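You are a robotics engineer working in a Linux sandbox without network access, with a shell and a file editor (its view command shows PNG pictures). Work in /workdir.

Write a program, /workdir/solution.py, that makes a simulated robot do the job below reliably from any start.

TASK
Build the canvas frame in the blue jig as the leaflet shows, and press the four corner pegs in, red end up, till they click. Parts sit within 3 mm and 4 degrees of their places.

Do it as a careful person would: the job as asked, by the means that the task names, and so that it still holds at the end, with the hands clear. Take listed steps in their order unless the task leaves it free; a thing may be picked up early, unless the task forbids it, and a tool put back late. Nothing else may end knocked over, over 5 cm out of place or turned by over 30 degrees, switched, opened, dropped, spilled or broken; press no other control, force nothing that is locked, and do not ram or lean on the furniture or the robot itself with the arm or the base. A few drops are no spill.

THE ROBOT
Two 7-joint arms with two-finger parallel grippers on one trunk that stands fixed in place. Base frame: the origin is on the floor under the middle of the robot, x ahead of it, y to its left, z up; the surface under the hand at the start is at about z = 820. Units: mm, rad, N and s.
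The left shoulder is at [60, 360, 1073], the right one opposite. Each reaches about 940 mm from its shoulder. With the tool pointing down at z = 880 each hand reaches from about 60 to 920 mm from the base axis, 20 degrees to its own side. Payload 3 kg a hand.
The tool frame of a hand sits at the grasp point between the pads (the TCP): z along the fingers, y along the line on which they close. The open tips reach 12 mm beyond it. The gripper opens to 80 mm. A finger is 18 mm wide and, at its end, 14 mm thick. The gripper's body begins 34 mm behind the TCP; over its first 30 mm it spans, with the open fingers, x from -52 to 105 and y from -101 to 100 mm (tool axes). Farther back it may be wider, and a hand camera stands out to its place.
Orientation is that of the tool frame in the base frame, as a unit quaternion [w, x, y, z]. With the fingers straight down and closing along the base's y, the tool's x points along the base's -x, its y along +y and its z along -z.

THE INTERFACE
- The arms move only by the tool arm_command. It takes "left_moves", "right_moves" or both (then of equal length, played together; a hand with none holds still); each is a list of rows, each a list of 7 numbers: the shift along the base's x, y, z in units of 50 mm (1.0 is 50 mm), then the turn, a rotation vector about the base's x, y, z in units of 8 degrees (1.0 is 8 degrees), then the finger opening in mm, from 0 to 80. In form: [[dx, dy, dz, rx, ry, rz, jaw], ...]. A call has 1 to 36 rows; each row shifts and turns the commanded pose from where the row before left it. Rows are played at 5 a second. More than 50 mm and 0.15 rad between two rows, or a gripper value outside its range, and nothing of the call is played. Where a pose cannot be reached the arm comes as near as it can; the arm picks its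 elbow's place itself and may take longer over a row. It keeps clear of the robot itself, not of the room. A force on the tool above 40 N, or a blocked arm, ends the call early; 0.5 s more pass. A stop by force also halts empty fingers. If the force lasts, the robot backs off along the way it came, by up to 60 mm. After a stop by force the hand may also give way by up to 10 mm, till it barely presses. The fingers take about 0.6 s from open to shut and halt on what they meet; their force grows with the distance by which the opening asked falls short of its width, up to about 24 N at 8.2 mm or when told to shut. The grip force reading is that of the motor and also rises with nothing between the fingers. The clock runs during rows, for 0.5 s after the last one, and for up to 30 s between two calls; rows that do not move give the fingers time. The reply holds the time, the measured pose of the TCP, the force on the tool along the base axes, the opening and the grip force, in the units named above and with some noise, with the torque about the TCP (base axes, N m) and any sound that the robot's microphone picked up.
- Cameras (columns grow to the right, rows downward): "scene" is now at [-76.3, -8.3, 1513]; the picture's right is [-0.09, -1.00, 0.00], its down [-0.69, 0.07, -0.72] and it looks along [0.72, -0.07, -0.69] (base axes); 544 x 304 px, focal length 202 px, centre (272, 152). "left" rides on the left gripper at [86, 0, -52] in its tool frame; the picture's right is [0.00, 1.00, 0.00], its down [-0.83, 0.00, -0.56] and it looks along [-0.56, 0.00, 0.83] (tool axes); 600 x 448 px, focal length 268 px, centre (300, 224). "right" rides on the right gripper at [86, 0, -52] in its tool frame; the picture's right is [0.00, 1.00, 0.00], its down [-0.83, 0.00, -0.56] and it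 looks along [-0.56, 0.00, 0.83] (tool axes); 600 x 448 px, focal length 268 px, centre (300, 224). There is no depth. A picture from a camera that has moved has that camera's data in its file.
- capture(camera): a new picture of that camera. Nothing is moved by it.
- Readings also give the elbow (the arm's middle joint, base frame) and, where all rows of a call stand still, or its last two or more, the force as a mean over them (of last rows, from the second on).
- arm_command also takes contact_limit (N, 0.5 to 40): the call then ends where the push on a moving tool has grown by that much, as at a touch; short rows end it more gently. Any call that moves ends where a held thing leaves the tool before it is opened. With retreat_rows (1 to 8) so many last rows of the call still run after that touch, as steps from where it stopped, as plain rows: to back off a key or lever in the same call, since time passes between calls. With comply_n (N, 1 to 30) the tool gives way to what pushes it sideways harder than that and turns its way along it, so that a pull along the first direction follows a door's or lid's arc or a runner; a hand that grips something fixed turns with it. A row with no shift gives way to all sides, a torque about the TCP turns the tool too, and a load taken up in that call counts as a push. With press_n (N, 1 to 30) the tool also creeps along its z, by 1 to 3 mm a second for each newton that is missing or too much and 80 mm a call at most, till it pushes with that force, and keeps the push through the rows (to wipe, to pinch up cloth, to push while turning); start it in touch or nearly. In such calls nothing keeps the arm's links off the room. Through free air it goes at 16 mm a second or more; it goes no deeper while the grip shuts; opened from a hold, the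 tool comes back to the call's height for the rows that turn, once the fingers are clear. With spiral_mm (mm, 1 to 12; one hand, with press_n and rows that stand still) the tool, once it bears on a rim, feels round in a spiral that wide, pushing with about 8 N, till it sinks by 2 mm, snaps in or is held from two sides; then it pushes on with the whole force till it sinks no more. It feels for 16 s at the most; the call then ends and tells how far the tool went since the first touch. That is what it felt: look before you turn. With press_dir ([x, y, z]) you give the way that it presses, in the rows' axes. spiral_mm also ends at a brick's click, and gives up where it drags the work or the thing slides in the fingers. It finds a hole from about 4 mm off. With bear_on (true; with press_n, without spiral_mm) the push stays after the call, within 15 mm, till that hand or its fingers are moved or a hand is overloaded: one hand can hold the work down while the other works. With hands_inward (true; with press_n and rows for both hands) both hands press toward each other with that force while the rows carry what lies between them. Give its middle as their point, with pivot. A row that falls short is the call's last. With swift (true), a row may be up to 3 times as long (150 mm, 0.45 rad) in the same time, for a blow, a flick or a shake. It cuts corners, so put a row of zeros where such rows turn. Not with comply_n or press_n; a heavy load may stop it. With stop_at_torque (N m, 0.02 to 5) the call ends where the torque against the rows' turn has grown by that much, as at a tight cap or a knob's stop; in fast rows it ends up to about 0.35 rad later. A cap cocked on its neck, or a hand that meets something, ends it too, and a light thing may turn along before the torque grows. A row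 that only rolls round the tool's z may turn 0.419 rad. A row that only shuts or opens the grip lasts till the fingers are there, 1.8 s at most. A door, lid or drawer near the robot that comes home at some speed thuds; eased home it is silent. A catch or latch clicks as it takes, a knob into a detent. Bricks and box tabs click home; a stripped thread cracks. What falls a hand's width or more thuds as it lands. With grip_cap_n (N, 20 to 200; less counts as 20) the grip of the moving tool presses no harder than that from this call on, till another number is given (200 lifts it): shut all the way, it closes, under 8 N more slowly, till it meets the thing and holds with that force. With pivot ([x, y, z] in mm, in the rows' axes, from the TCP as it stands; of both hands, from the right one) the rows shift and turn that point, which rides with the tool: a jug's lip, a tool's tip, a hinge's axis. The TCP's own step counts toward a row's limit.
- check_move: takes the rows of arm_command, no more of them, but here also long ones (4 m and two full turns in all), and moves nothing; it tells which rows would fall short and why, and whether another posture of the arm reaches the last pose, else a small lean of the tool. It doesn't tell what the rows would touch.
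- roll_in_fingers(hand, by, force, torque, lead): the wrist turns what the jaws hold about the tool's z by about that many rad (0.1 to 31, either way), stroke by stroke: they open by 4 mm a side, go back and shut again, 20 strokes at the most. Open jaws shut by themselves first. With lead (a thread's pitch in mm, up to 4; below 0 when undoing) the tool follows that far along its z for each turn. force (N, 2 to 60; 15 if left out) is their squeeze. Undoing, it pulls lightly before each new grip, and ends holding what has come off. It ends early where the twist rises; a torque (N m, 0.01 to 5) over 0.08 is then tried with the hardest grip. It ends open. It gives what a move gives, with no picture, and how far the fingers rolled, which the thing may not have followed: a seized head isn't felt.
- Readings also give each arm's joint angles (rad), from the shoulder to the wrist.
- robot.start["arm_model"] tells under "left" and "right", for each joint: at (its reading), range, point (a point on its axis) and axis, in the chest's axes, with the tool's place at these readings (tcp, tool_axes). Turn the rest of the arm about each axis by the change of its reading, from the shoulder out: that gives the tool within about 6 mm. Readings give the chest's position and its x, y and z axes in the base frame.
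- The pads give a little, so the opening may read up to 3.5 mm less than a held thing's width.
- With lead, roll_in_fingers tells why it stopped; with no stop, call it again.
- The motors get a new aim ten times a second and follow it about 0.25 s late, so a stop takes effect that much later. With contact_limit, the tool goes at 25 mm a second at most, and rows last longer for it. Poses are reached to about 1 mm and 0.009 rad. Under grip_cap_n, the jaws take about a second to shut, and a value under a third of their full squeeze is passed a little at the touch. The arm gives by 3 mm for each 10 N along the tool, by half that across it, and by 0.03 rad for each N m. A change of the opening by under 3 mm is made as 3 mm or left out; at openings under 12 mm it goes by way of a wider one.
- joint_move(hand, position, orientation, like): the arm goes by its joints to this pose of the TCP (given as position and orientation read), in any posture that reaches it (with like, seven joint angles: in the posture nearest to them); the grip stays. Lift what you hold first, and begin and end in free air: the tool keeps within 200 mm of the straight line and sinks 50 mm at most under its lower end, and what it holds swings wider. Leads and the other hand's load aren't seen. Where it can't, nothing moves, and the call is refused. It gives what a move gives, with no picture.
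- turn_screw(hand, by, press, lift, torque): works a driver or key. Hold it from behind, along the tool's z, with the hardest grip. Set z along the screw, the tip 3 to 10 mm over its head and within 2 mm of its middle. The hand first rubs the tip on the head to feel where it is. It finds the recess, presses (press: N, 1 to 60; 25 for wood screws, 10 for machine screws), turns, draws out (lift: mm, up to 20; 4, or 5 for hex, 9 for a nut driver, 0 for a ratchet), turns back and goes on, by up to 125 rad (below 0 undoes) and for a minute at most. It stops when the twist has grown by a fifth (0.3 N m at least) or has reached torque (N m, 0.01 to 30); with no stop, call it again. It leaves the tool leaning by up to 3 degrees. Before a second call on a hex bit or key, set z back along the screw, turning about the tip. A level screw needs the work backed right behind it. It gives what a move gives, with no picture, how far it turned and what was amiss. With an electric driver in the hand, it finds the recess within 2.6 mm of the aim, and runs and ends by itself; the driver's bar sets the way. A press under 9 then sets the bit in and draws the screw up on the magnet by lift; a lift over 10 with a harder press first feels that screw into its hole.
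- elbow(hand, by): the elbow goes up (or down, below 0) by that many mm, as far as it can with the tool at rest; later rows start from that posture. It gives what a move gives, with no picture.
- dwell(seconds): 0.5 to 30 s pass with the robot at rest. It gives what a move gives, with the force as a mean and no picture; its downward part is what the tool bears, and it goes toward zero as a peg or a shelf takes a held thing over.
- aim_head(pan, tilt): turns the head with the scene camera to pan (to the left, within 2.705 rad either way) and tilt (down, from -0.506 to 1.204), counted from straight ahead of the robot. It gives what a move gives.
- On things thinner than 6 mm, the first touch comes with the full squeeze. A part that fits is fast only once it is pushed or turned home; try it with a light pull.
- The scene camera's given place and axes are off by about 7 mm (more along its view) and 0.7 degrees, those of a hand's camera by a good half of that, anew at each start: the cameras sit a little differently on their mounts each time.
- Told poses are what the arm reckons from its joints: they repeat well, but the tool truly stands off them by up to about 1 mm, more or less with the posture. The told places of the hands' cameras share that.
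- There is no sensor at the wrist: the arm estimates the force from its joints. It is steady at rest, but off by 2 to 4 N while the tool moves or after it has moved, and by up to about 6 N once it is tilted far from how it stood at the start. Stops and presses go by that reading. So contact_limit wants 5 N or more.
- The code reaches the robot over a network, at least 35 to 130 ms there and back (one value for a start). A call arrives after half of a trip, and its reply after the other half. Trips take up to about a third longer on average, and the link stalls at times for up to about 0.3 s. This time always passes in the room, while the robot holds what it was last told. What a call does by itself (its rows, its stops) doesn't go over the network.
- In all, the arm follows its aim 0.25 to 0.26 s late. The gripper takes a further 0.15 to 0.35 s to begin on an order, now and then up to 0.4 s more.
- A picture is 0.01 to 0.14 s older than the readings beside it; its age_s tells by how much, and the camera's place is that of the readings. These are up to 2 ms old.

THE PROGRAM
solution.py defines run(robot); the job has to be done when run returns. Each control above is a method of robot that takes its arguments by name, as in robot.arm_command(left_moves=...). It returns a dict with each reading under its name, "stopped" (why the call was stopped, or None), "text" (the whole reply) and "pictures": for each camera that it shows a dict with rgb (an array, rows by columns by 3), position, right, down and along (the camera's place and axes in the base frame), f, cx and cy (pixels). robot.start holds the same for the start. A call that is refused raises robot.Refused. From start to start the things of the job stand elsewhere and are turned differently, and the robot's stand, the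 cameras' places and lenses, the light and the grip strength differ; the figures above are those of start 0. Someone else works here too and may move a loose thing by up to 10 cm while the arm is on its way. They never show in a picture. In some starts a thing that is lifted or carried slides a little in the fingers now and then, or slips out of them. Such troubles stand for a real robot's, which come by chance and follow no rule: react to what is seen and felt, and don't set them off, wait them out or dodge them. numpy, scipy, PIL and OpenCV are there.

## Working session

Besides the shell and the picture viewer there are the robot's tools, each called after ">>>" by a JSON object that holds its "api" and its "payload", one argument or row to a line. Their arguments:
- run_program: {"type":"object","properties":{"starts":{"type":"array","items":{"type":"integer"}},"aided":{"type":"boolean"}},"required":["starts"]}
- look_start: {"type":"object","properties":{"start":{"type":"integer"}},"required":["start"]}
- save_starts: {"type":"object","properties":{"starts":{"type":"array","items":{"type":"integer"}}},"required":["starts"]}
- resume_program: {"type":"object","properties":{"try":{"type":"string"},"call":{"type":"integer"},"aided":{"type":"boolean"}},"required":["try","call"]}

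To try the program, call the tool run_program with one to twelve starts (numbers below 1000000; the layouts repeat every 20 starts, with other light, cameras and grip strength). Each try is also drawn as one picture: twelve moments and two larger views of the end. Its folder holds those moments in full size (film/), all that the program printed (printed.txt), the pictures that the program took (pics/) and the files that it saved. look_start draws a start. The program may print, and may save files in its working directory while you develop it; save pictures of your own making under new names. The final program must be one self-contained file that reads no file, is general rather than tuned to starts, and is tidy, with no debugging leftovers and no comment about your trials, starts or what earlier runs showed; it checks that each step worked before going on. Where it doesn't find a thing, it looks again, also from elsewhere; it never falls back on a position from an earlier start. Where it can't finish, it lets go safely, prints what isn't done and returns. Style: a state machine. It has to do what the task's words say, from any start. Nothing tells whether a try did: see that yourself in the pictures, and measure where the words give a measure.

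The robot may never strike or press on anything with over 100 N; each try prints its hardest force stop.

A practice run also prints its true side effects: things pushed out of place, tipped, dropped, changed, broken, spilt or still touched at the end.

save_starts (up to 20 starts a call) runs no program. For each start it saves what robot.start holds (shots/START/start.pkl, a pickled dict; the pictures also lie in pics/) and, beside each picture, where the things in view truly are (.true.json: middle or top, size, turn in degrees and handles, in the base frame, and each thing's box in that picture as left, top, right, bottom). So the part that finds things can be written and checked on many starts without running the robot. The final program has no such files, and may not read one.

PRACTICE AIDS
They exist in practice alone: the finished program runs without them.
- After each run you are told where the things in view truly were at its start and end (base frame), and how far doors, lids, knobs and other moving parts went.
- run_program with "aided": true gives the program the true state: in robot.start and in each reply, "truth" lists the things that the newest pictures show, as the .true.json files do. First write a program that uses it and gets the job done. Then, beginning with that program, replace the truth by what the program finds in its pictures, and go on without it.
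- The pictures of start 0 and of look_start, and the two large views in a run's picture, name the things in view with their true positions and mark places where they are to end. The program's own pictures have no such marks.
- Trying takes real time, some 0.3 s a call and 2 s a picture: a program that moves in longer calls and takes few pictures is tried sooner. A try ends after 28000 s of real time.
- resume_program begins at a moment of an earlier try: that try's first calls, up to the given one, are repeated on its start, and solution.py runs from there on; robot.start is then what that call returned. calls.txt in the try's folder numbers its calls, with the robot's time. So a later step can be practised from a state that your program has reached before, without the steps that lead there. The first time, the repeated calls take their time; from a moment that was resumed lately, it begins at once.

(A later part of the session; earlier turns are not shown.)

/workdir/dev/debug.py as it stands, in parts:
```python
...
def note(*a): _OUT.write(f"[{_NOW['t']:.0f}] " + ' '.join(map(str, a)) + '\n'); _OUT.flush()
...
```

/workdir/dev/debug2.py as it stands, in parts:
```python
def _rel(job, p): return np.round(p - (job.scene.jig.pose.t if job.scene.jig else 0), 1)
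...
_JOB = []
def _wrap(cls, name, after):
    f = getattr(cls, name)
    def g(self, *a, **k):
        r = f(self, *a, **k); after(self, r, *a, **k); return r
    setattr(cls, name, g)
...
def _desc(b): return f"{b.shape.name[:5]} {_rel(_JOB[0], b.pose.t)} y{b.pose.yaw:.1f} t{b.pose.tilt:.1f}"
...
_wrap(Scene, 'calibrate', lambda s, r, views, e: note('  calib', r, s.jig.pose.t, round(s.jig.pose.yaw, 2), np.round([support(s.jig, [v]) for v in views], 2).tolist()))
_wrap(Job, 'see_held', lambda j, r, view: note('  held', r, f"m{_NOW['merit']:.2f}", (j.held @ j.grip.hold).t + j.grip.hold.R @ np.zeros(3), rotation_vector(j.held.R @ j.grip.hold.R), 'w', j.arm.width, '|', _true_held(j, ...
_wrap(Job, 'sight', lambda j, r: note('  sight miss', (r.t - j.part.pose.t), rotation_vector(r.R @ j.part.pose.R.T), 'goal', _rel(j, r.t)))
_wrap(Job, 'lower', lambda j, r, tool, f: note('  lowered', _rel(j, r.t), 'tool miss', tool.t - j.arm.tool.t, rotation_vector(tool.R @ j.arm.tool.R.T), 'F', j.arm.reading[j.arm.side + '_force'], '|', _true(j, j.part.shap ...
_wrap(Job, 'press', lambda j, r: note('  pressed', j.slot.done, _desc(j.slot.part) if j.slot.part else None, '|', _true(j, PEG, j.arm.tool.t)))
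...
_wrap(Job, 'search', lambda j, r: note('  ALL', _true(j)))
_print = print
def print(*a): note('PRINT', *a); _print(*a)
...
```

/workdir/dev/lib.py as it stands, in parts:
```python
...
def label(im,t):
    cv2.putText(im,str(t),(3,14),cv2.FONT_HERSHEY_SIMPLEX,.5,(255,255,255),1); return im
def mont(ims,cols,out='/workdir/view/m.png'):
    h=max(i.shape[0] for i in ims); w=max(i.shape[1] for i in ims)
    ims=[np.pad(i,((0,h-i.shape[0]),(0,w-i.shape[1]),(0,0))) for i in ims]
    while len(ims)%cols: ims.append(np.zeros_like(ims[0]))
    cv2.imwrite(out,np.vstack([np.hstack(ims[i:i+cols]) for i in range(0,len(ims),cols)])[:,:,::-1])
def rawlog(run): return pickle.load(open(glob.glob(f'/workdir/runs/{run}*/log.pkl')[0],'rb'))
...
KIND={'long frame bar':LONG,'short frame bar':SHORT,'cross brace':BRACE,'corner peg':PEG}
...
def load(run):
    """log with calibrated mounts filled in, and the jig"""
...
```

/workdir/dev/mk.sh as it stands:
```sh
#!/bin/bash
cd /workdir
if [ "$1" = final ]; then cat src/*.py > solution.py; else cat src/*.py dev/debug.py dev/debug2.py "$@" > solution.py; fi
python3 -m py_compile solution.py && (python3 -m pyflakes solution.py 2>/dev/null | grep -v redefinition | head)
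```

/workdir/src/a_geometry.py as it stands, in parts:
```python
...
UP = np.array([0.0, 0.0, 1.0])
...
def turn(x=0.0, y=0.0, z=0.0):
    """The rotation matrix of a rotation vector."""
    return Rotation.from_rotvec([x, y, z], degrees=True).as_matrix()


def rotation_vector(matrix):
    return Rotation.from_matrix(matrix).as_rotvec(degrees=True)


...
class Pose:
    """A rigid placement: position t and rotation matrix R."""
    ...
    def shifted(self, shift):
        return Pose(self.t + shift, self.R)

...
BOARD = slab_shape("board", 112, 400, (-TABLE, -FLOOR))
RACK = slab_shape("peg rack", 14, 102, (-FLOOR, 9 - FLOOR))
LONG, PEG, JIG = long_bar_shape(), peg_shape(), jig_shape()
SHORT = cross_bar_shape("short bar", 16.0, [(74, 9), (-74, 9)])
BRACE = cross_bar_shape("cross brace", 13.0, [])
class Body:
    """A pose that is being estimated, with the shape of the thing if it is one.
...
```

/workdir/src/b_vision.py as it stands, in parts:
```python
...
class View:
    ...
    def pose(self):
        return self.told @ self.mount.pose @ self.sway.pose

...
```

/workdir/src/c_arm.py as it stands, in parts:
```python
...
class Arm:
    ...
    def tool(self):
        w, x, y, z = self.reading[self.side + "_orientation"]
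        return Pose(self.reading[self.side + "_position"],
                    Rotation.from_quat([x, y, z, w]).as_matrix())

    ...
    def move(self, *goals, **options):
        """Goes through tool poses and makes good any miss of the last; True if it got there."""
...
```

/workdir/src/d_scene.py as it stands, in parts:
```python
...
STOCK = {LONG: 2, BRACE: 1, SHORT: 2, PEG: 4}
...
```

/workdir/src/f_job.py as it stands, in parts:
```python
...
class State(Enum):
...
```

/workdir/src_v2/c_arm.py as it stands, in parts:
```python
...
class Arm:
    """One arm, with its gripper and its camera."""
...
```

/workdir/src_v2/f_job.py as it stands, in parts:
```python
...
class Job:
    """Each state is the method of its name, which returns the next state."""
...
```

```bash
cd /workdir; python3 - <<'E'
s=open('dev/debug2.py').read()
s=s.replace("""_wrap(Job, 'lower', lambda j, r, tool, f: note('  lowered', _rel(j, r.t), 'tool miss', tool.t - j.arm.tool.t, rotation_vector(tool.R @ j.arm.tool.R.T), 'F',""","""_wrap(Job, 'lower', lambda j, r, pose, f: note('  lowered', _rel(j, r.t), 'miss', pose.t - r.t, rotation_vector(pose.R @ r.R.T), 'F',""")
s=s.replace("""(j.held @ j.grip.hold).t + j.grip.hold.R @ np.zeros(3), rotation""","""(j.held @ j.grip.hold).t, rotation""")
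s=s.replace("_print = print","""_wrap(Job, 'grasp', lambda j, r: note('  grip', r.name, j.grip.hold.t, 'up', j.grip.up, 'w', j.grip.width, j.arm.width, 'yaw', round(j.arm.tool.yaw), 'lean', round(180 - j.arm.tool.tilt)))
_wrap(Job, 'carry', lambda j, r: note('  carried', _desc(j.part), 'aside', j.aside is not None and _rel(j, j.aside.t), 'yaw', round(j.arm.tool.yaw), 'lean', round(180 - j.arm.tool.tilt)))
_wrap(Job, 'shove', lambda j, r: note('  shoved', j.push.drag, _desc(j.push.thing), j.push.shift, 'at', _rel(j, j.push.tool.t)))
_wrap(Scene, 'refind_frame', lambda s, r, v: note('  refound', s.jig.pose.t, s.jig.pose.yaw, [x.name for x in s.slots if x.part]))
_print = print""")
open('dev/debug2.py','w').write(s)
E
cat > dev/chaos.py <<'E'


# deliberate drops, to exercise the recoveries
_CH = dict(armed=False, dropped=set(), rng=None)
_carry = Job.carry
def _chaos_carry(self):
    if _CH['rng'] is None: _CH['rng'] = np.random.default_rng(int(self.robot.start['pictures']['left']['rgb'].sum()) % 100000 + CHAOS_SEED)
    _CH['armed'] = self.slot.name not in _CH['dropped'] and _CH['rng'].random() < CHAOS.get(self.slot.shape.name, 0)
    _CH['dropped'].add(self.slot.name)
    try: return _carry(self)
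    finally: _CH['armed'] = False
Job.carry = _chaos_carry
_play = Arm.play
def _chaos_play(self, goals=(), speed=200.0, still=2, **options):
    if not _CH['armed']: return _play(self, goals, speed, still, **options)
    _CH['armed'] = False
    rows, poses = [], [self.tool, *goals]
    for start, end in zip(poses, goals):
        shift, spin = end.t - start.t, rotation_vector(end.R @ start.R.T)
        count = int(np.ceil(max(np.linalg.norm(shift) * 5 / speed, np.linalg.norm(spin) / 7)))
        rows += [np.r_[shift / 50, spin / 8] / max(count, 1)] * count
    k = int(_CH['rng'].integers(3, max(4, min(len(rows), 33) - 1)))
    rows = [r.tolist() + [0.0 if i < k else 80.0] for i, r in enumerate(rows[:k + 2])]
    self.reading = self.robot.arm_command(**{self.side + '_moves': rows})
    self.opening = 80.0
    self.reading['stopped'] = 'the held thing left the tool'
    note('  CHAOS drop at', _rel(_JOB[0], self.tool.t))
    return False
Arm.play = _chaos_play
E
cat > dev/mkresume.py <<'E'
exec(open('/workdir/dev/lib.py').read())
run=sys.argv[1]; call=int(sys.argv[2])
L,jig=load(run)
M={h:[l['mount'] for l in L if l['hand']==h][-1] for h in('left','right')}
last={}
for l in L:
    if l['call']<=call:
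        names={t['name'] for t in l['truth']}
        for n in names:
            ts=[t for t in l['truth'] if t['name']==n]
            if n in KIND and len(ts)==STOCK[KIND[n]]: last[n]=ts
parts=[({LONG:'LONG',SHORT:'SHORT',BRACE:'BRACE',PEG:'PEG'}[KIND[n]],t['centre'],t['yaw']) for n in last for t in last[n]]
print(f'''

def _resumed(self):
    sc = self.scene
    sc.jig = Body(JIG, Pose({jig.pose.t.tolist()}, np.array({jig.pose.R.tolist()})), (1, 1, 1, .05, .05, .3)); sc.board = Body(BOARD, sc.jig.pose)
    M = { {h:(m[0].tolist(),m[1].tolist()) for h,m in M.items()} }
    for arm in self.arms:
        arm.mount = Body(None, Pose(M[arm.side][0], np.array(M[arm.side][1]))); arm.opening = 0.0 if arm.width < 3 else min(80.0, arm.width)
    self.arms.sort(key=lambda a: np.linalg.norm(a.tool.t - sc.jig.pose.t))
    for n, c, yaw in {parts}:
        sc.parts.append(Body(globals()[n], Pose(np.array(c) + (0, 0, {jig.pose.t[2]-852:.2f}), turn(z=0 if n == 'PEG' else yaw))))
    sc.rack = Body(RACK, sc.jig.pose @ Pose((80, 267, 0)))
    self.arm.move(self.arm.tool.shifted(30 * UP))
    return State.CHOOSE
Job.find_jig = _resumed
''')
E
grep -n "APPROACH far right peg" runs/011_start8/out.txt runs/011_start15/out.txt | head -3
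```

```text
runs/011_start8/out.txt:131:[288] APPROACH far right peg r #196 pic64
runs/011_start15/out.txt:136:[280] APPROACH far right peg r #196 pic65
runs/011_start15/out.txt:152:[313] APPROACH far right peg l #219 pic72
```

```bash
cd /workdir; python3 dev/mkresume.py 011_start15 196 > dev/_r15.py; echo 'CHAOS={"peg":1.0}; CHAOS_SEED=0' > dev/_c.py; dev/mk.sh dev/chaos.py dev/_c.py dev/_r15.py; tail -8 solution.py | cut -c1-300
```

```text
    self.arms.sort(key=lambda a: np.linalg.norm(a.tool.t - sc.jig.pose.t))
    for n, c, yaw in [('BRACE', [672.0, 50.0, 861.0], 0.0), ('LONG', [746.0, 50.0, 861.0], -90.0), ('LONG', [597.0, 50.0, 861.0], -90.0), ('SHORT', [671.0, 155.0, 861.0], 0.0), ('SHORT', [671.0, -54.0, 861.0], 0.0), ('PEG', [751.0, 395.0, 860.0], -90.0), ('PEG', [751.0, 343.0, 860.0], -90.0), ('PEG'
        sc.parts.append(Body(globals()[n], Pose(np.array(c) + (0, 0, -1.48), turn(z=0 if n == 'PEG' else yaw))))
    sc.rack = Body(RACK, sc.jig.pose @ Pose((80, 267, 0)))
    self.arm.move(self.arm.tool.shifted(30 * UP))
    return State.CHOOSE
Job.find_jig = _resumed
```

>>> {"api": "resume_program", "payload": {
  "try": "011_start15",
  "call": 196,
  "aided": true
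}}

```text
start 15: the program crashed; ended at 298 s after 13 calls; force stops 0; side effects: strainer peg3 is still touched; picture: runs/012_start15/film.png
truly, at the start (base frame, mm): squaring jig middle [671.0, 50.0, 855.0], turned -90.0 degrees; long frame bar middle [593.0, 318.0, 855.0], turned -90.0 degrees; short frame bar middle [671.0, -140.0, 855.0], turned 0.0 degrees; long frame bar middle [668.0, 318.0, 855.0], turned -90.0 degrees; short frame bar middle [671.0, -290.0, 855.0], turned 0.0 degrees; cross brace middle [671.0, -215.0, 855.0], turned 0.0 degrees; corner peg middle [751.0, 395.0, 860.0], turned -90.0 degrees; corner peg middle [751.0, 343.0, 860.0], turned -90.0 degrees; corner peg middle [751.0, 291.0, 860.0], turned -90.0 degrees; corner peg middle [751.0, 239.0, 860.0], turned -90.0 degrees; tube cap middle [588.0, 471.0, 841.0], turned 91.0 degrees; tube cap middle [636.0, 471.0, 841.0], turned 91.0 degrees; canvas frame leaflet middle [887.0, -76.0, 963.0], turned -91.0 degrees; tube cap middle [684.0, 471.0, 841.0], turned 91.0 degrees; frame parts board middle [671.0, 50.0, 837.0], turned -90.0 degrees; sponge middle [623.0, -425.0, 838.0]
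truly, at the end (base frame, mm): squaring jig middle [671.0, 50.0, 855.0], turned -90.0 degrees; long frame bar middle [746.0, 50.0, 861.0], turned -90.0 degrees; short frame bar middle [671.0, 155.0, 861.0], turned 0.0 degrees; short frame bar middle [671.0, -54.0, 861.0], turned 0.0 degrees; corner peg middle [751.0, 343.0, 860.0], turned -90.0 degrees; corner peg middle [751.0, 291.0, 860.0], turned -90.0 degrees; corner peg middle [751.0, 238.0, 881.0], turned -90.0 degrees; rinsing jar middle [893.0, 235.0, 870.0], turned -90.0 degrees; glaze cup middle [893.0, 345.0, 863.0], turned -90.0 degrees; frame parts board middle [671.0, 50.0, 837.0], turned -90.0 degrees; muller middle [823.0, 435.0, 872.0], turned -90.0 degrees; brush pot middle [1018.0, 275.0, 885.0], turned -90.0 degrees; sponge middle [623.0, -425.0, 838.0]; paint bottle middle [1033.0, 145.0, 898.0], turned -111.0 degrees; paint rag middle [621.0, -548.0, 821.0], its own corners [[553.0, -474.0, 821.0], [549.0, -612.0, 821.0], [687.0, -620.0, 821.0], [690.0, -482.0, 821.0]], 100% lying open; paint bottle middle [1033.0, 80.0, 898.0], turned -86.0 degrees
truly, parts that move: studio bench spare tubes drawer slides from 0 (shut) to 523 (open) mm: 0 at the start, 0 to 0 on the way, 0 at the end; hair dryer power switch turns from 0 (shut) to 50 (open) degrees: -0 at the start, -0 to -0 on the way, -0 at the end
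Traceback (most recent call last):
  File "solution.py", line 1663, in run
    try: job.run()
         ~~~~~~~^^
  File "solution.py", line 1197, in run
    state = getattr(self, state.name.lower())()
  File "solution.py", line 1673, in _chaos_carry
    if _CH['rng'] is None: _CH['rng'] = np.random.default_rng(int(self.robot.start['pictures']['left']['rgb'].sum()) % 100000 + CHAOS_SEED)
                                                                  ~~~~~~~~~~~~~~~~~~~~~~~~~~~~^^^^^^^^
KeyError: 'left'
```

```bash
cd /workdir; sed -i "s/int(self.robot.start\['pictures'\]\['left'\]\['rgb'\].sum()) % 100000/int(_LOG[0]['pic']['rgb'].sum()) % 100000/" dev/chaos.py; dev/mk.sh dev/chaos.py dev/_c.py dev/_r15.py; cat runs/012_start15/out.txt | head -12 | cut -c1-200; wc -l src/*
```

```text
[282] APPROACH far right peg r #3 pic0
[289]   follow True peg [ 81.1 189.3   7.3] y-0.0 t0.0 m0.77 | pe[ 80 189  10]y-90t0
[291]   follow True peg [ 81.1 189.1   7.7] y-0.0 t0.0 m0.80 | pe[ 80 189  10]y-90t0
[291] GRASP far right peg l #8 pic2
[296]   grip LIFT [ 0.  0. 13.] up 2 w 12.0 10.7 yaw 0 lean 15
[296] LIFT far right peg l #11 pic2
[298]   held True m0.87 [ 0.5 -0.2 -0.4] [-0.  -0.1  0. ] w 10.7 | err[ 0.2  0.4 -0.8] t1
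[298] Traceback (most recent call last):
  File "solution.py", line 1663, in run
    try: job.run()
         ~~~~~~~^^
  File "solution.py", line 1197, in run
  255 src/a_geometry.py
  279 src/b_vision.py
  105 src/c_arm.py
  294 src/d_scene.py
  200 src/e_grips.py
  446 src/f_job.py
 1579 total
```

>>> {"api": "resume_program", "payload": {
  "try": "011_start15",
  "call": 196,
  "aided": true
}}

```text
start 15: the program ran to its end; ended at 847 s after 358 calls; force stops 0; side effects: none; picture: runs/013_start15/film.png
truly, at the start (base frame, mm): squaring jig middle [671.0, 50.0, 855.0], turned -90.0 degrees; long frame bar middle [593.0, 318.0, 855.0], turned -90.0 degrees; short frame bar middle [671.0, -140.0, 855.0], turned 0.0 degrees; long frame bar middle [668.0, 318.0, 855.0], turned -90.0 degrees; short frame bar middle [671.0, -290.0, 855.0], turned 0.0 degrees; cross brace middle [671.0, -215.0, 855.0], turned 0.0 degrees; corner peg middle [751.0, 395.0, 860.0], turned -90.0 degrees; corner peg middle [751.0, 343.0, 860.0], turned -90.0 degrees; corner peg middle [751.0, 291.0, 860.0], turned -90.0 degrees; corner peg middle [751.0, 239.0, 860.0], turned -90.0 degrees; tube cap middle [588.0, 471.0, 841.0], turned 91.0 degrees; tube cap middle [636.0, 471.0, 841.0], turned 91.0 degrees; canvas frame leaflet middle [887.0, -76.0, 963.0], turned -91.0 degrees; tube cap middle [684.0, 471.0, 841.0], turned 91.0 degrees; frame parts board middle [671.0, 50.0, 837.0], turned -90.0 degrees; sponge middle [623.0, -425.0, 838.0]
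truly, at the end (base frame, mm): squaring jig middle [671.0, 50.0, 855.0], turned -90.0 degrees; long frame bar middle [745.0, 50.0, 861.0], turned -90.0 degrees; short frame bar middle [670.0, 154.0, 861.0], turned 0.0 degrees; long frame bar middle [597.0, 50.0, 861.0], turned -90.0 degrees; short frame bar middle [671.0, -54.0, 861.0], turned 0.0 degrees; cross brace middle [671.0, 50.0, 861.0], turned -1.0 degrees; corner peg middle [596.0, 154.0, 866.0], turned -167.0 degrees; corner peg middle [745.0, 154.0, 866.0], turned -90.0 degrees; corner peg middle [597.0, -53.0, 866.0], turned -90.0 degrees; corner peg middle [745.0, -54.0, 866.0], turned -100.0 degrees; sponge middle [623.0, -425.0, 838.0]; paint rag middle [621.0, -548.0, 821.0], its own corners [[553.0, -474.0, 821.0], [549.0, -612.0, 821.0], [687.0, -620.0, 821.0], [690.0, -482.0, 821.0]], 100% lying open; studio bench spare tubes drawer middle [633.0, -428.0, 659.0], slid to 0.0 (shut 0.0, open 523.0); muller middle [823.0, 435.0, 872.0], turned -90.0 degrees
truly, parts that move: studio bench spare tubes drawer slides from 0 (shut) to 523 (open) mm: 0 at the start, 0 to 0 on the way, 0 at the end; brush washer start button slides from 0 (shut) to 4 (open) mm: -0 at the start, -0 to -0 on the way, -0 at the end; brush washer magnet rotor turns from 0 (shut) to 360 (open) degrees: 0 at the start, 0 to 0 on the way, 0 at the end
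The frame is built and pegged.
```

```bash
cd /workdir; grep -v "sight miss\|^.*ALL" runs/013_start15/out.txt | cut -c1-170 | sed -n '8,200p'
```

```text
[298] CARRY far right peg l #13 pic3
[303]   CHAOS drop at [-60.9  69.   54.1]
[303] RECOVER far right peg l #14 pic3
[306] SEARCH far right peg l #16 pic3
[311]   discover True peg [-47.6  79.   16.5] y-0.0 t0.0 m0.86 | pe[-47  79  16]y-99t0
[311]   nothing more True []
[311] APPROACH far right peg l #20 pic5
[320]   follow True peg [-47.7  78.9  16.4] y-0.0 t0.0 m0.70 | pe[-47  79  16]y-99t0
[321]   follow True peg [-47.2  78.9  15.1] y-0.0 t0.0 m0.75 | pe[-47  79  16]y-99t0
[321] GRASP far right peg r #25 pic7
[327]   grip LIFT [ 0.  0. 18.] up 2 w 12.0 10.5 yaw 0 lean 0
[327] LIFT far right peg r #28 pic7
[328]   held True m0.72 [-0.   0.4  0.5] [-0.   0.2 -0. ] w 10.5 | err[-0.2  0.4 -1.4] t0
[328] CARRY far right peg r #30 pic8
[334]   carried peg [  74.5 -104.4   44.2] y-0.1 t0.5 aside False yaw 0 lean 1
[334] INSERT far right peg r #31 pic8
[334]   held True m0.60 [-0.1 -0.  -0.5] [-0.1  0.2 -0. ] w 10.5 | err[ 0.2  0.8 -0.8] t1
[337]   held True m0.66 [-0.1  0.1  0.1] [ 0.   0.2 -0. ] w 10.5 | err[ 0.5  1.1 -1.3] t0
[340]   lowered [  74.3 -104.3   21.7] miss [ 0.1 -0.1 -3.1] [-0.4  0.1  0.1] F [-3.7, 0.0, 4.1] | pe[  74 -105   22]y-100t2
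[340] RELEASE far right peg r #36 pic10
[345]   follow True peg [  74.4 -104.8   20.9] y-0.0 t0.0 m0.88 | pe[  74 -105   22]y-100t2
[345] PRESS far right peg r #40 pic11
[350]    call 43 heard: snap
[353]   pressed True peg [  74.3 -104.8   15.5] y-0.1 t0.0 | pe[  74 -105   16]y-100t1
[353] APPROACH near right peg r #45 pic11
[361]   follow True peg [ 80.9 241.    7.3] y-0.0 t0.0 m0.79 | pe[ 80 241  10]y-90t0
[362]   follow True peg [ 81.4 240.9   6.6] y-0.0 t0.0 m0.79 | pe[ 80 241  10]y-90t0
[362] GRASP near right peg l #50 pic13
[368]   grip LIFT [ 0.  0. 13.] up 2 w 12.0 10.7 yaw 0 lean 0
[368] LIFT near right peg l #53 pic13
[369]   held True m0.79 [ 0.1 -0.3 -1.6] [-0.2  0.2 -0. ] w 10.7 | err[ 1.1  0.1 -1.7] t0
[369] CARRY near right peg l #55 pic14
[373]   CHAOS drop at [  6.7 166.8  53.9]
[373] RECOVER near right peg l #56 pic14
[376] SEARCH near right peg l #58 pic14
[381]   follow True peg [ 81.5 294.1   7.2] y-0.0 t0.0 m0.87 | pe[ 80 293  10]y-90t0
[381]   discover True peg [ 11.2 172.4   7.7] y-0.0 t0.0 m0.87 | pe[ 11 172  10]y-90t0
[381]   nothing more True []
[381] APPROACH near right peg l #62 pic16
[384]   follow True peg [ 11.2 172.6   8.1] y-0.0 t0.0 m0.86 | pe[ 11 172  10]y-90t0
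[385]   follow True peg [ 11.9 172.6   7.2] y-0.0 t0.0 m0.85 | pe[ 11 172  10]y-90t0
[385] GRASP near right peg l #66 pic18
[391]   grip LIFT [ 0.  0. 13.] up 2 w 12.0 10.7 yaw 0 lean 0
[391] LIFT near right peg l #69 pic18
[392]   held True m0.71 [-0.  -0.2 -1.3] [-0.3  0.   0. ] w 10.7 | err[ 0.3 -0.  -1.9] t0
[392] CARRY near right peg l #71 pic19
[399]   carried peg [ -73.4 -104.8   42.3] y0.1 t0.2 aside False yaw 0 lean 0
[399] INSERT near right peg l #72 pic19
[399]   held True m0.76 [ 0.  -0.2  0. ] [-0.2  0.1 -0. ] w 10.7 | err[ 0.2  0.3 -1.2] t0
[401]   held True m0.82 [ 0.  -0.3 -0. ] [-0.4  0.3 -0. ] w 10.7 | err[ 0.2 -0.1 -1.8] t0
[405]   lowered [ -73.6 -104.2   20.6] miss [-0.1  0.  -2.3] [ 0.2 -0.1 -0.2] F [-0.9, 3.7, 6.8] | pe[ -75 -104   22]y-90t1
[405] RELEASE near right peg l #77 pic21
[409]   follow True peg [ -73.2 -104.    19.2] y-0.0 t0.0 m0.88 | pe[ -75 -104   22]y-90t1
[409] PRESS near right peg l #81 pic22
[414]    call 84 heard: snap
[416]   pressed True peg [ -74.2 -104.5   15.4] y-0.1 t0.0 | pe[ -74 -104   16]y-90t1
[416] APPROACH far left peg l #86 pic22
[422]   follow True peg [ 81.1 293.    6.8] y-0.0 t0.0 m0.80 | pe[ 80 293  10]y-90t0
[423]   follow True peg [ 81.1 293.    7. ] y-0.0 t0.0 m0.79 | pe[ 80 293  10]y-90t0
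[423] GRASP far left peg l #91 pic24
[429]   grip LIFT [ 0.  0. 13.] up 2 w 12.0 10.7 yaw 0 lean 0
[429] LIFT far left peg l #94 pic24
[430]   held True m0.58 [ 0.  -0.2 -0.7] [-0.1  0.1 -0. ] w 10.7 | err[ 0.3  0.5 -1.9] t1
[430] CARRY far left peg l #96 pic25
[438]   CHAOS drop at [ 47.7 125.3  54.3]
[438] RECOVER far left peg l #97 pic25
[440] SEARCH far left peg l #99 pic25
[447]   nothing more True ['pe'] peg [243.2 107.9 -16.9] y7.8 t126.2 m0.56 False peg [239.  107.8 -13.9] y-17.2 t128.6 m0.55 False
[453]   nothing more True ['pe'] peg [ 92.4 302.5 -10.1] y38.4 t129.0 m0.54 False peg [ 95.4 304.7 -13.7] y37.0 t128.4 m0.52 False
[459]   discover True peg [ 42.3 130.6  12.8] y-0.0 t0.0 m0.88 | pe[ 41 129  16]y-90t0
[459]   nothing more True []
[459] APPROACH far left peg l #111 pic31
[459] SEARCH far left peg l #111 pic31
[466]   nothing more True ['pe'] peg [244.  107.6 -17.1] y4.5 t127.5 m0.49 False peg [243.  107.8 -16.3] y-1.6 t127.3 m0.47 False
[472]   nothing more True ['pe'] peg [ 97.2 305.3 -16.2] y42.8 t126.4 m0.51 False peg [ 82.9 295.3  -0.5] y35.9 t133.0 m0.51 False
[478]   discover True peg [ 42.8 131.   12. ] y-0.0 t0.0 m0.88 | pe[ 41 129  16]y-90t0
[478]   nothing more True []
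[478] APPROACH far left peg l #123 pic37
[478] SEARCH far left peg l #123 pic37
[485]   nothing more True ['pe'] peg [239.6 109.1 -14.8] y12.3 t126.3 m0.51 False peg [236.3 107.6 -13. ] y-20.5 t129.9 m0.50 False
[492]   nothing more True ['pe'] peg [ 91.5 301.5  -9.3] y38.3 t127.0 m0.53 False peg [ 95.7 304.5 -14.7] y43.8 t126.7 m0.50 False
[498]   discover True peg [ 42.  130.2  13.2] y-0.0 t0.0 m0.88 | pe[ 41 129  16]y-90t0
[498]   nothing more True []
[498] APPROACH far left peg l #135 pic43
[498] SEARCH far left peg l #135 pic43
[505]   nothing more True ['pe'] peg [244.9 106.8 -19.3] y-42.1 t130.5 m0.52 False peg [240.7 106.9 -16. ] y-32.5 t128.5 m0.51 False
[511]   nothing more True ['pe'] peg [ 69.9 334.2  19.1] y-132.5 t50.5 m0.43 True
[517]   discover True peg [ 41.9 130.2  13.3] y-0.0 t0.0 m0.88 | pe[ 41 129  16]y-90t0
[517]   nothing more True []
[517] APPROACH far left peg l #147 pic49
[517] SEARCH far left peg l #147 pic49
[524]   nothing more True ['pe'] peg [240.9 107.7 -16. ] y10.4 t129.6 m0.54 False peg [244.1 106.  -18.7] y14.1 t129.1 m0.53 False
[530]   nothing more True ['pe'] peg [ 73.3 287.9   9.2] y41.4 t127.0 m0.41 False
[536]   discover True peg [ 42.6 131.   12.2] y-0.0 t0.0 m0.88 | pe[ 41 129  16]y-90t0
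[536]   nothing more True []
[536] APPROACH far left peg l #159 pic55
[536] SEARCH far left peg l #159 pic55
[543]   nothing more True ['pe'] peg [243.2 107.3 -18. ] y2.8 t129.7 m0.56 False peg [240.9 107.9 -16.4] y-23.1 t130.3 m0.55 False
[549]   nothing more True ['pe'] peg [ 95.3 304.7 -13.7] y43.0 t126.4 m0.47 False peg [ 50.1 125.6  -6.9] y150.5 t45.8 m0.46 False
[555]   discover True peg [ 42.9 131.2  12. ] y-0.0 t0.0 m0.87 | pe[ 41 129  16]y-90t0
[555]   nothing more True []
[555] APPROACH far left peg l #171 pic61
[555] SEARCH far left peg l #171 pic61
[562]   nothing more True ['pe'] peg [244.7 106.5 -19.3] y-42.2 t130.5 m0.56 False peg [239.3 107.6 -15. ] y-4.6 t129.9 m0.55 False
[569]   nothing more True ['pe']
[575]   discover True peg [ 41.6 130.1  13.3] y-0.0 t0.0 m0.88 | pe[ 41 129  16]y-90t0
[575]   nothing more True []
[575] APPROACH far left peg l #183 pic67
[575] SEARCH far left peg l #183 pic67
[582]   nothing more True ['pe'] peg [238.9 107.9 -14. ] y-2.4 t128.9 m0.52 False peg [240.  107.6 -13. ] y1.6 t121.8 m0.51 False
[588]   nothing more True ['pe'] peg [ 92.1 302.1  -9.6] y37.7 t128.0 m0.56 False peg [ 98.2 306.6 -16.5] y37.6 t129.2 m0.50 False
[594]   discover True peg [ 42.9 131.   11.9] y-0.0 t0.0 m0.88 | pe[ 41 129  16]y-90t0
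[594]   nothing more True []
[594] APPROACH far left peg l #195 pic73
[594] SEARCH far left peg l #195 pic73
[601]   nothing more True ['pe'] peg [239.1 109.7 -14. ] y12.7 t121.7 m0.49 False peg [234.3 111.   -9.3] y15.4 t121.9 m0.47 False
[607]   nothing more True ['pe'] peg [ 83.7 296.   -0.3] y35.3 t129.4 m0.51 False peg [ 82.  295.   -0.1] y37.6 t133.6 m0.50 False
[613]   discover True peg [ 42.6 130.7  12.5] y-0.0 t0.0 m0.88 | pe[ 41 129  16]y-90t0
[613]   nothing more True []
[613] APPROACH far left peg l #207 pic79
[613] SEARCH far left peg l #207 pic79
[620]   nothing more True ['pe'] peg [243.3 107.6 -17.1] y11.9 t125.4 m0.59 False peg [243.7 107.  -18. ] y-2.3 t128.9 m0.52 False
[626]   nothing more True ['pe'] peg [ 78.7 292.4   3.1] y36.5 t134.6 m0.49 False peg [100.5 308.3 -19.6] y42.7 t130.8 m0.47 False
[632]   discover True peg [ 42.2 130.5  13. ] y-0.0 t0.0 m0.88 | pe[ 41 129  16]y-90t0
[632]   nothing more True []
[632] APPROACH far left peg l #219 pic85
[632] SEARCH far left peg l #219 pic85
[639]   nothing more True ['pe'] peg [235.9 108.1 -12.7] y-0.1 t130.7 m0.50 False peg [244.2 107.1 -19. ] y-29.8 t127.0 m0.47 False
[646]   nothing more True ['pe']
[652]   discover True peg [ 43.6 131.9  11.2] y-0.0 t0.0 m0.88 | pe[ 41 129  16]y-90t0
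[652]   nothing more True []
[652] APPROACH far left peg l #231 pic91
[652] SEARCH far left peg l #231 pic91
[659]   nothing more True ['pe'] peg [241.5 108.2 -15.2] y5.3 t128.0 m0.57 False peg [251.5 107.  -23.1] y7.9 t125.9 m0.56 False
[665]   nothing more True ['pe'] peg [ 91.8 302.5 -10.1] y40.8 t125.4 m0.49 False peg [ 80.7 294.4   0.5] y41.6 t135.9 m0.49 False
[671]   discover True peg [ 42.8 131.   12.3] y-0.0 t0.0 m0.88 | pe[ 41 129  16]y-90t0
[671]   nothing more True []
[671] APPROACH far left peg l #243 pic97
[671] SEARCH far left peg l #243 pic97
[678]   nothing more True ['pe'] peg [240.3 109.3 -14. ] y12.5 t124.0 m0.58 False peg [240.1 108.4 -14.7] y6.3 t128.2 m0.49 False
[684]   nothing more True ['pe'] peg [ 86.3 244.1  -3.1] y25.2 t130.7 m0.46 False peg [ 79.7 293.5   1.9] y37.1 t135.9 m0.42 False
[690]   discover True peg [ 41.8 130.1  13.6] y-0.0 t0.0 m0.88 | pe[ 41 129  16]y-90t0
[690]   nothing more True []
[690] APPROACH far left peg l #255 pic103
[693]   follow True peg [ 41.1 129.4  13.6] y-0.0 t0.0 m0.83 | pe[ 41 129  16]y-90t0
[694]   follow True peg [ 40.9 129.4  14.1] y-0.0 t0.0 m0.85 | pe[ 41 129  16]y-90t0
[694] GRASP far left peg l #259 pic105
[700]   grip LIFT [ 0.  0. 18.] up 2 w 12.0 10.5 yaw 0 lean 0
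[700] LIFT far left peg l #262 pic105
[701]   held True m0.69 [-0.  -0.1  0.3] [-0.3  0.1 -0. ] w 10.5 | err[-0.7  0.4 -1.6] t1
[701] CARRY far left peg l #264 pic106
[704]   carried peg [ 74.9 104.5  43.8] y0.0 t0.3 aside False yaw 0 lean 0
[704] INSERT far left peg l #265 pic106
[704]   held True m0.63 [-0.1 -0.4  0.1] [-0.1 -0.   0. ] w 10.5 | err[ 0.7 -0.6 -1.8] t1
[706]   held True m0.70 [-0.2 -0.4  0.1] [-0.7  0.1 -0. ] w 10.5 | err[ 0.3 -0.1 -1.4] t0
[710]   lowered [ 73.8 103.8  21.1] miss [ 0.3  0.5 -3. ] [-0.   0.2 -0.1] F [-0.2, 0.3, 5.4] | pe[ 74 104  22]y-90t2
[710] RELEASE far left peg l #270 pic108
[713]   follow True peg [ 74.2 103.8  20.4] y-0.0 t0.0 m0.88 | pe[ 74 104  22]y-90t1
[713] PRESS far left peg l #273 pic109
[718]    call 276 heard: snap
[720]   pressed True peg [ 74.1 104.3  15.4] y-0.1 t0.0 | pe[ 74 104  16]y-90t1
[720] APPROACH near left peg l #278 pic109
[725]   follow True peg [ 80.6 344.8   7.6] y-0.0 t0.0 m0.80 | pe[ 80 345  10]y-90t0
[726]   follow True peg [ 81.1 344.9   6.9] y-0.0 t0.0 m0.80 | pe[ 80 345  10]y-90t0
[726] GRASP near left peg l #283 pic111
[732]   grip LIFT [ 0.  0. 13.] up 2 w 12.0 10.7 yaw 0 lean 1
[732] LIFT near left peg l #286 pic111
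[733]   held True m0.79 [ 0.1 -0.3 -0.8] [-0.1  0.2 -0. ] w 10.7 | err[ 0.6 -0.1 -1.9] t0
[733] CARRY near left peg l #288 pic112
[740]   CHAOS drop at [-65.3 124.8  53.4]
[740] RECOVER near left peg l #289 pic112
[743] SEARCH near left peg l #291 pic112
[748]   discover True peg [-64.9 153.3   2.3] y97.6 t106.7 m0.73 | pe[-64 153   2]y-179t90
[748]   nothing more True []
[748] APPROACH near left peg l #295 pic114
[752]   follow True peg [-64.1 155.3  -0. ] y-87.1 t90.0 m0.79 | pe[-64 153   2]y-179t90
[754]   follow True peg [-63.9 153.6  -0. ] y-88.9 t90.0 m0.59 | pe[-64 153   2]y-179t90
[754] GRASP near left peg l #299 pic116
[759]   grip LIFT [8. 0. 0.] up 0 w 12.0 10.3 yaw -89 lean 0
[759] LIFT near left peg l #302 pic116
[761]   held True m0.60 [ 0.1 -0.2 -0.4] [ 0.  -0.3 -0.1] w 10.3 | err[ 0.1  0.3 -1.8] t90
[761] CARRY near left peg l #304 pic117
[766]   carried peg [-54.6 259.4  22.1] y-179.8 t90.3 aside [-54.7 260.1  -0. ] yaw -180 lean 0
[766] SET_DOWN near left peg l #305 pic117
[766]   held True m0.69 [-0.1 -0.   0. ] [-0.  -0.1  0. ] w 10.3 | err[-0.   0.7 -1.4] t90
[769]   lowered [-54.4 260.8  -0.1] miss [-0.3 -0.8 -2.4] [-0.  -0.   0.3] F [-0.3, 3.1, 5.5] | pe[-54 260   2]y-91t90
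[769] RELEASE near left peg l #307 pic118
[773]   follow True peg [-54.4 261.9  -0. ] y179.6 t90.0 m0.06 | pe[-54 261   2]y-90t90
[773] APPROACH near left peg l #311 pic119
[782]   follow True peg [-54.8 260.4  -0. ] y-179.8 t90.0 m0.64 | pe[-54 261   2]y-90t90
[783]   follow True peg [-55.  260.5  -0. ] y179.8 t90.0 m0.65 | pe[-54 261   2]y-90t90
[783] GRASP near left peg l #316 pic121
[789]   grip LIFT [11.  0.  6.] up 0 w 12.0 10.5 yaw 0 lean 40
```

```bash
cd /workdir; grep -v "sight miss\|^.*ALL" runs/013_start15/out.txt | cut -c1-250 | sed -n '201,260p'; cd dev; python3 - <<'E'
exec(open('/workdir/dev/lib.py').read())
L=rawlog('013_start15')
mont([label(cv2.resize(np.ascontiguousarray(L[i]['pic']['rgb'][::-1,::-1]),None,fx=.7,fy=.7),i) for i in (25,26,28,114,115,118,120,122,123)],3)
E
```

```text
[789] LIFT near left peg l #319 pic121
[790]   held True m0.57 [ 0.2 -0.1 -0.9] [ 0. -0. -0.] w 10.5 | err[-1.4  0.5 -0.7] t90
[790] CARRY near left peg l #321 pic122
[797]   carried peg [-72.9  49.7  47.4] y-180.0 t0.2 aside [-73.9  50.1  32. ] yaw 0 lean 50
[797] SET_DOWN near left peg l #322 pic122
[797]   held True m0.68 [-0.  -0.  -0.1] [-0.  -0.1  0. ] w 10.5 | err[ 0.7  0.8 -1. ] t0
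[800]   lowered [-73.8  50.5  32.7] miss [-0.1 -0.4 -3.2] [-0.1 -0.1 -0.1] F [1.3, 1.0, 4.1] | pe[-75  50  34]y-168t0
[800] RELEASE near left peg l #324 pic123
[803]   follow True peg [-73.4  50.2  32.3] y-0.0 t0.0 m0.54 | pe[-75  50  34]y-168t0
[803] APPROACH near left peg l #327 pic124
[807]   follow True peg [-73.1  50.1  31.3] y-0.0 t0.0 m0.88 | pe[-75  50  34]y-168t0
[809]   follow True peg [-72.4  50.   30.2] y-0.0 t0.0 m0.88 | pe[-75  50  34]y-168t0
[809] GRASP near left peg l #332 pic126
[814]   grip LIFT [ 0.  0. 13.] up 2 w 12.0 10.5 yaw 0 lean 1
[814] LIFT near left peg l #335 pic126
[816]   held True m0.60 [ 0.1 -0.1 -1.3] [0.1 0.2 0. ] w 10.5 | err[ 2.1  0.1 -2.2] t0
[816] CARRY near left peg l #337 pic127
[819]   carried peg [-74.3 103.8  52.9] y-0.3 t0.2 aside False yaw 0 lean 0
[819] INSERT near left peg l #338 pic127
[819]   held True m0.70 [ 0.2 -0.2 -0.4] [-0.2  0.2  0. ] w 10.5 | err[ 1.1 -0.2 -2.2] t0
[821]   held True m0.67 [ 0.4 -0.3 -0.5] [-0.3  0.4  0. ] w 10.5 | err[ 1.2 -0.  -2.2] t0
[824]   lowered [-73.1 104.5  20.4] miss [-0.6  0.  -2.1] [ 0.1  0.3 -0.2] F [0.6, -0.1, 3.9] | pe[-75 105  22]y-168t1
[824] RELEASE near left peg l #343 pic129
[827]   follow True peg [-72.8 104.8  19.2] y-0.0 t0.0 m0.87 | pe[-75 105  22]y-168t1
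[827] PRESS near left peg l #346 pic130
[832]    call 349 heard: snap
[835]   pressed True peg [-74.1 104.3  15.5] y-0.1 t0.0 | pe[-75 104  16]y-167t1
[835] INSPECT  l #351 pic130
[842]   follow False peg [  74.3 -104.8   15.5] y-0.1 t0.0 m0.69 | pe[  74 -104   16]y-100t1
[842]   follow True peg [ -74.2 -104.4   12.9] y-0.0 t0.0 m0.88 | pe[ -74 -103   16]y-90t1
[842]   follow False peg [ 74.1 104.3  15.4] y-0.1 t0.0 m0.81 | pe[ 74 104  16]y-90t1
[842]   follow True peg [-74.3 104.7  14.2] y-0.0 t0.0 m0.55 | pe[-75 104  16]y-167t1
[842]   END lo[74  0 10]y-90t0 sh[ -1 104  10]y0t0 lo[-74   0  10]y-90t0 sh[   0 -104   10]y0t0 cr[ 0  0 10]y-1t0 pe[-75 104  16]y-167t1 pe[ 74 104  16]y-90t1 pe[ -74 -103   16]y-90t1 pe[  74 -104   16]y-100t1
[842] FINISH  l #356 pic132
[847] PRINT The frame is built and pegged.
```

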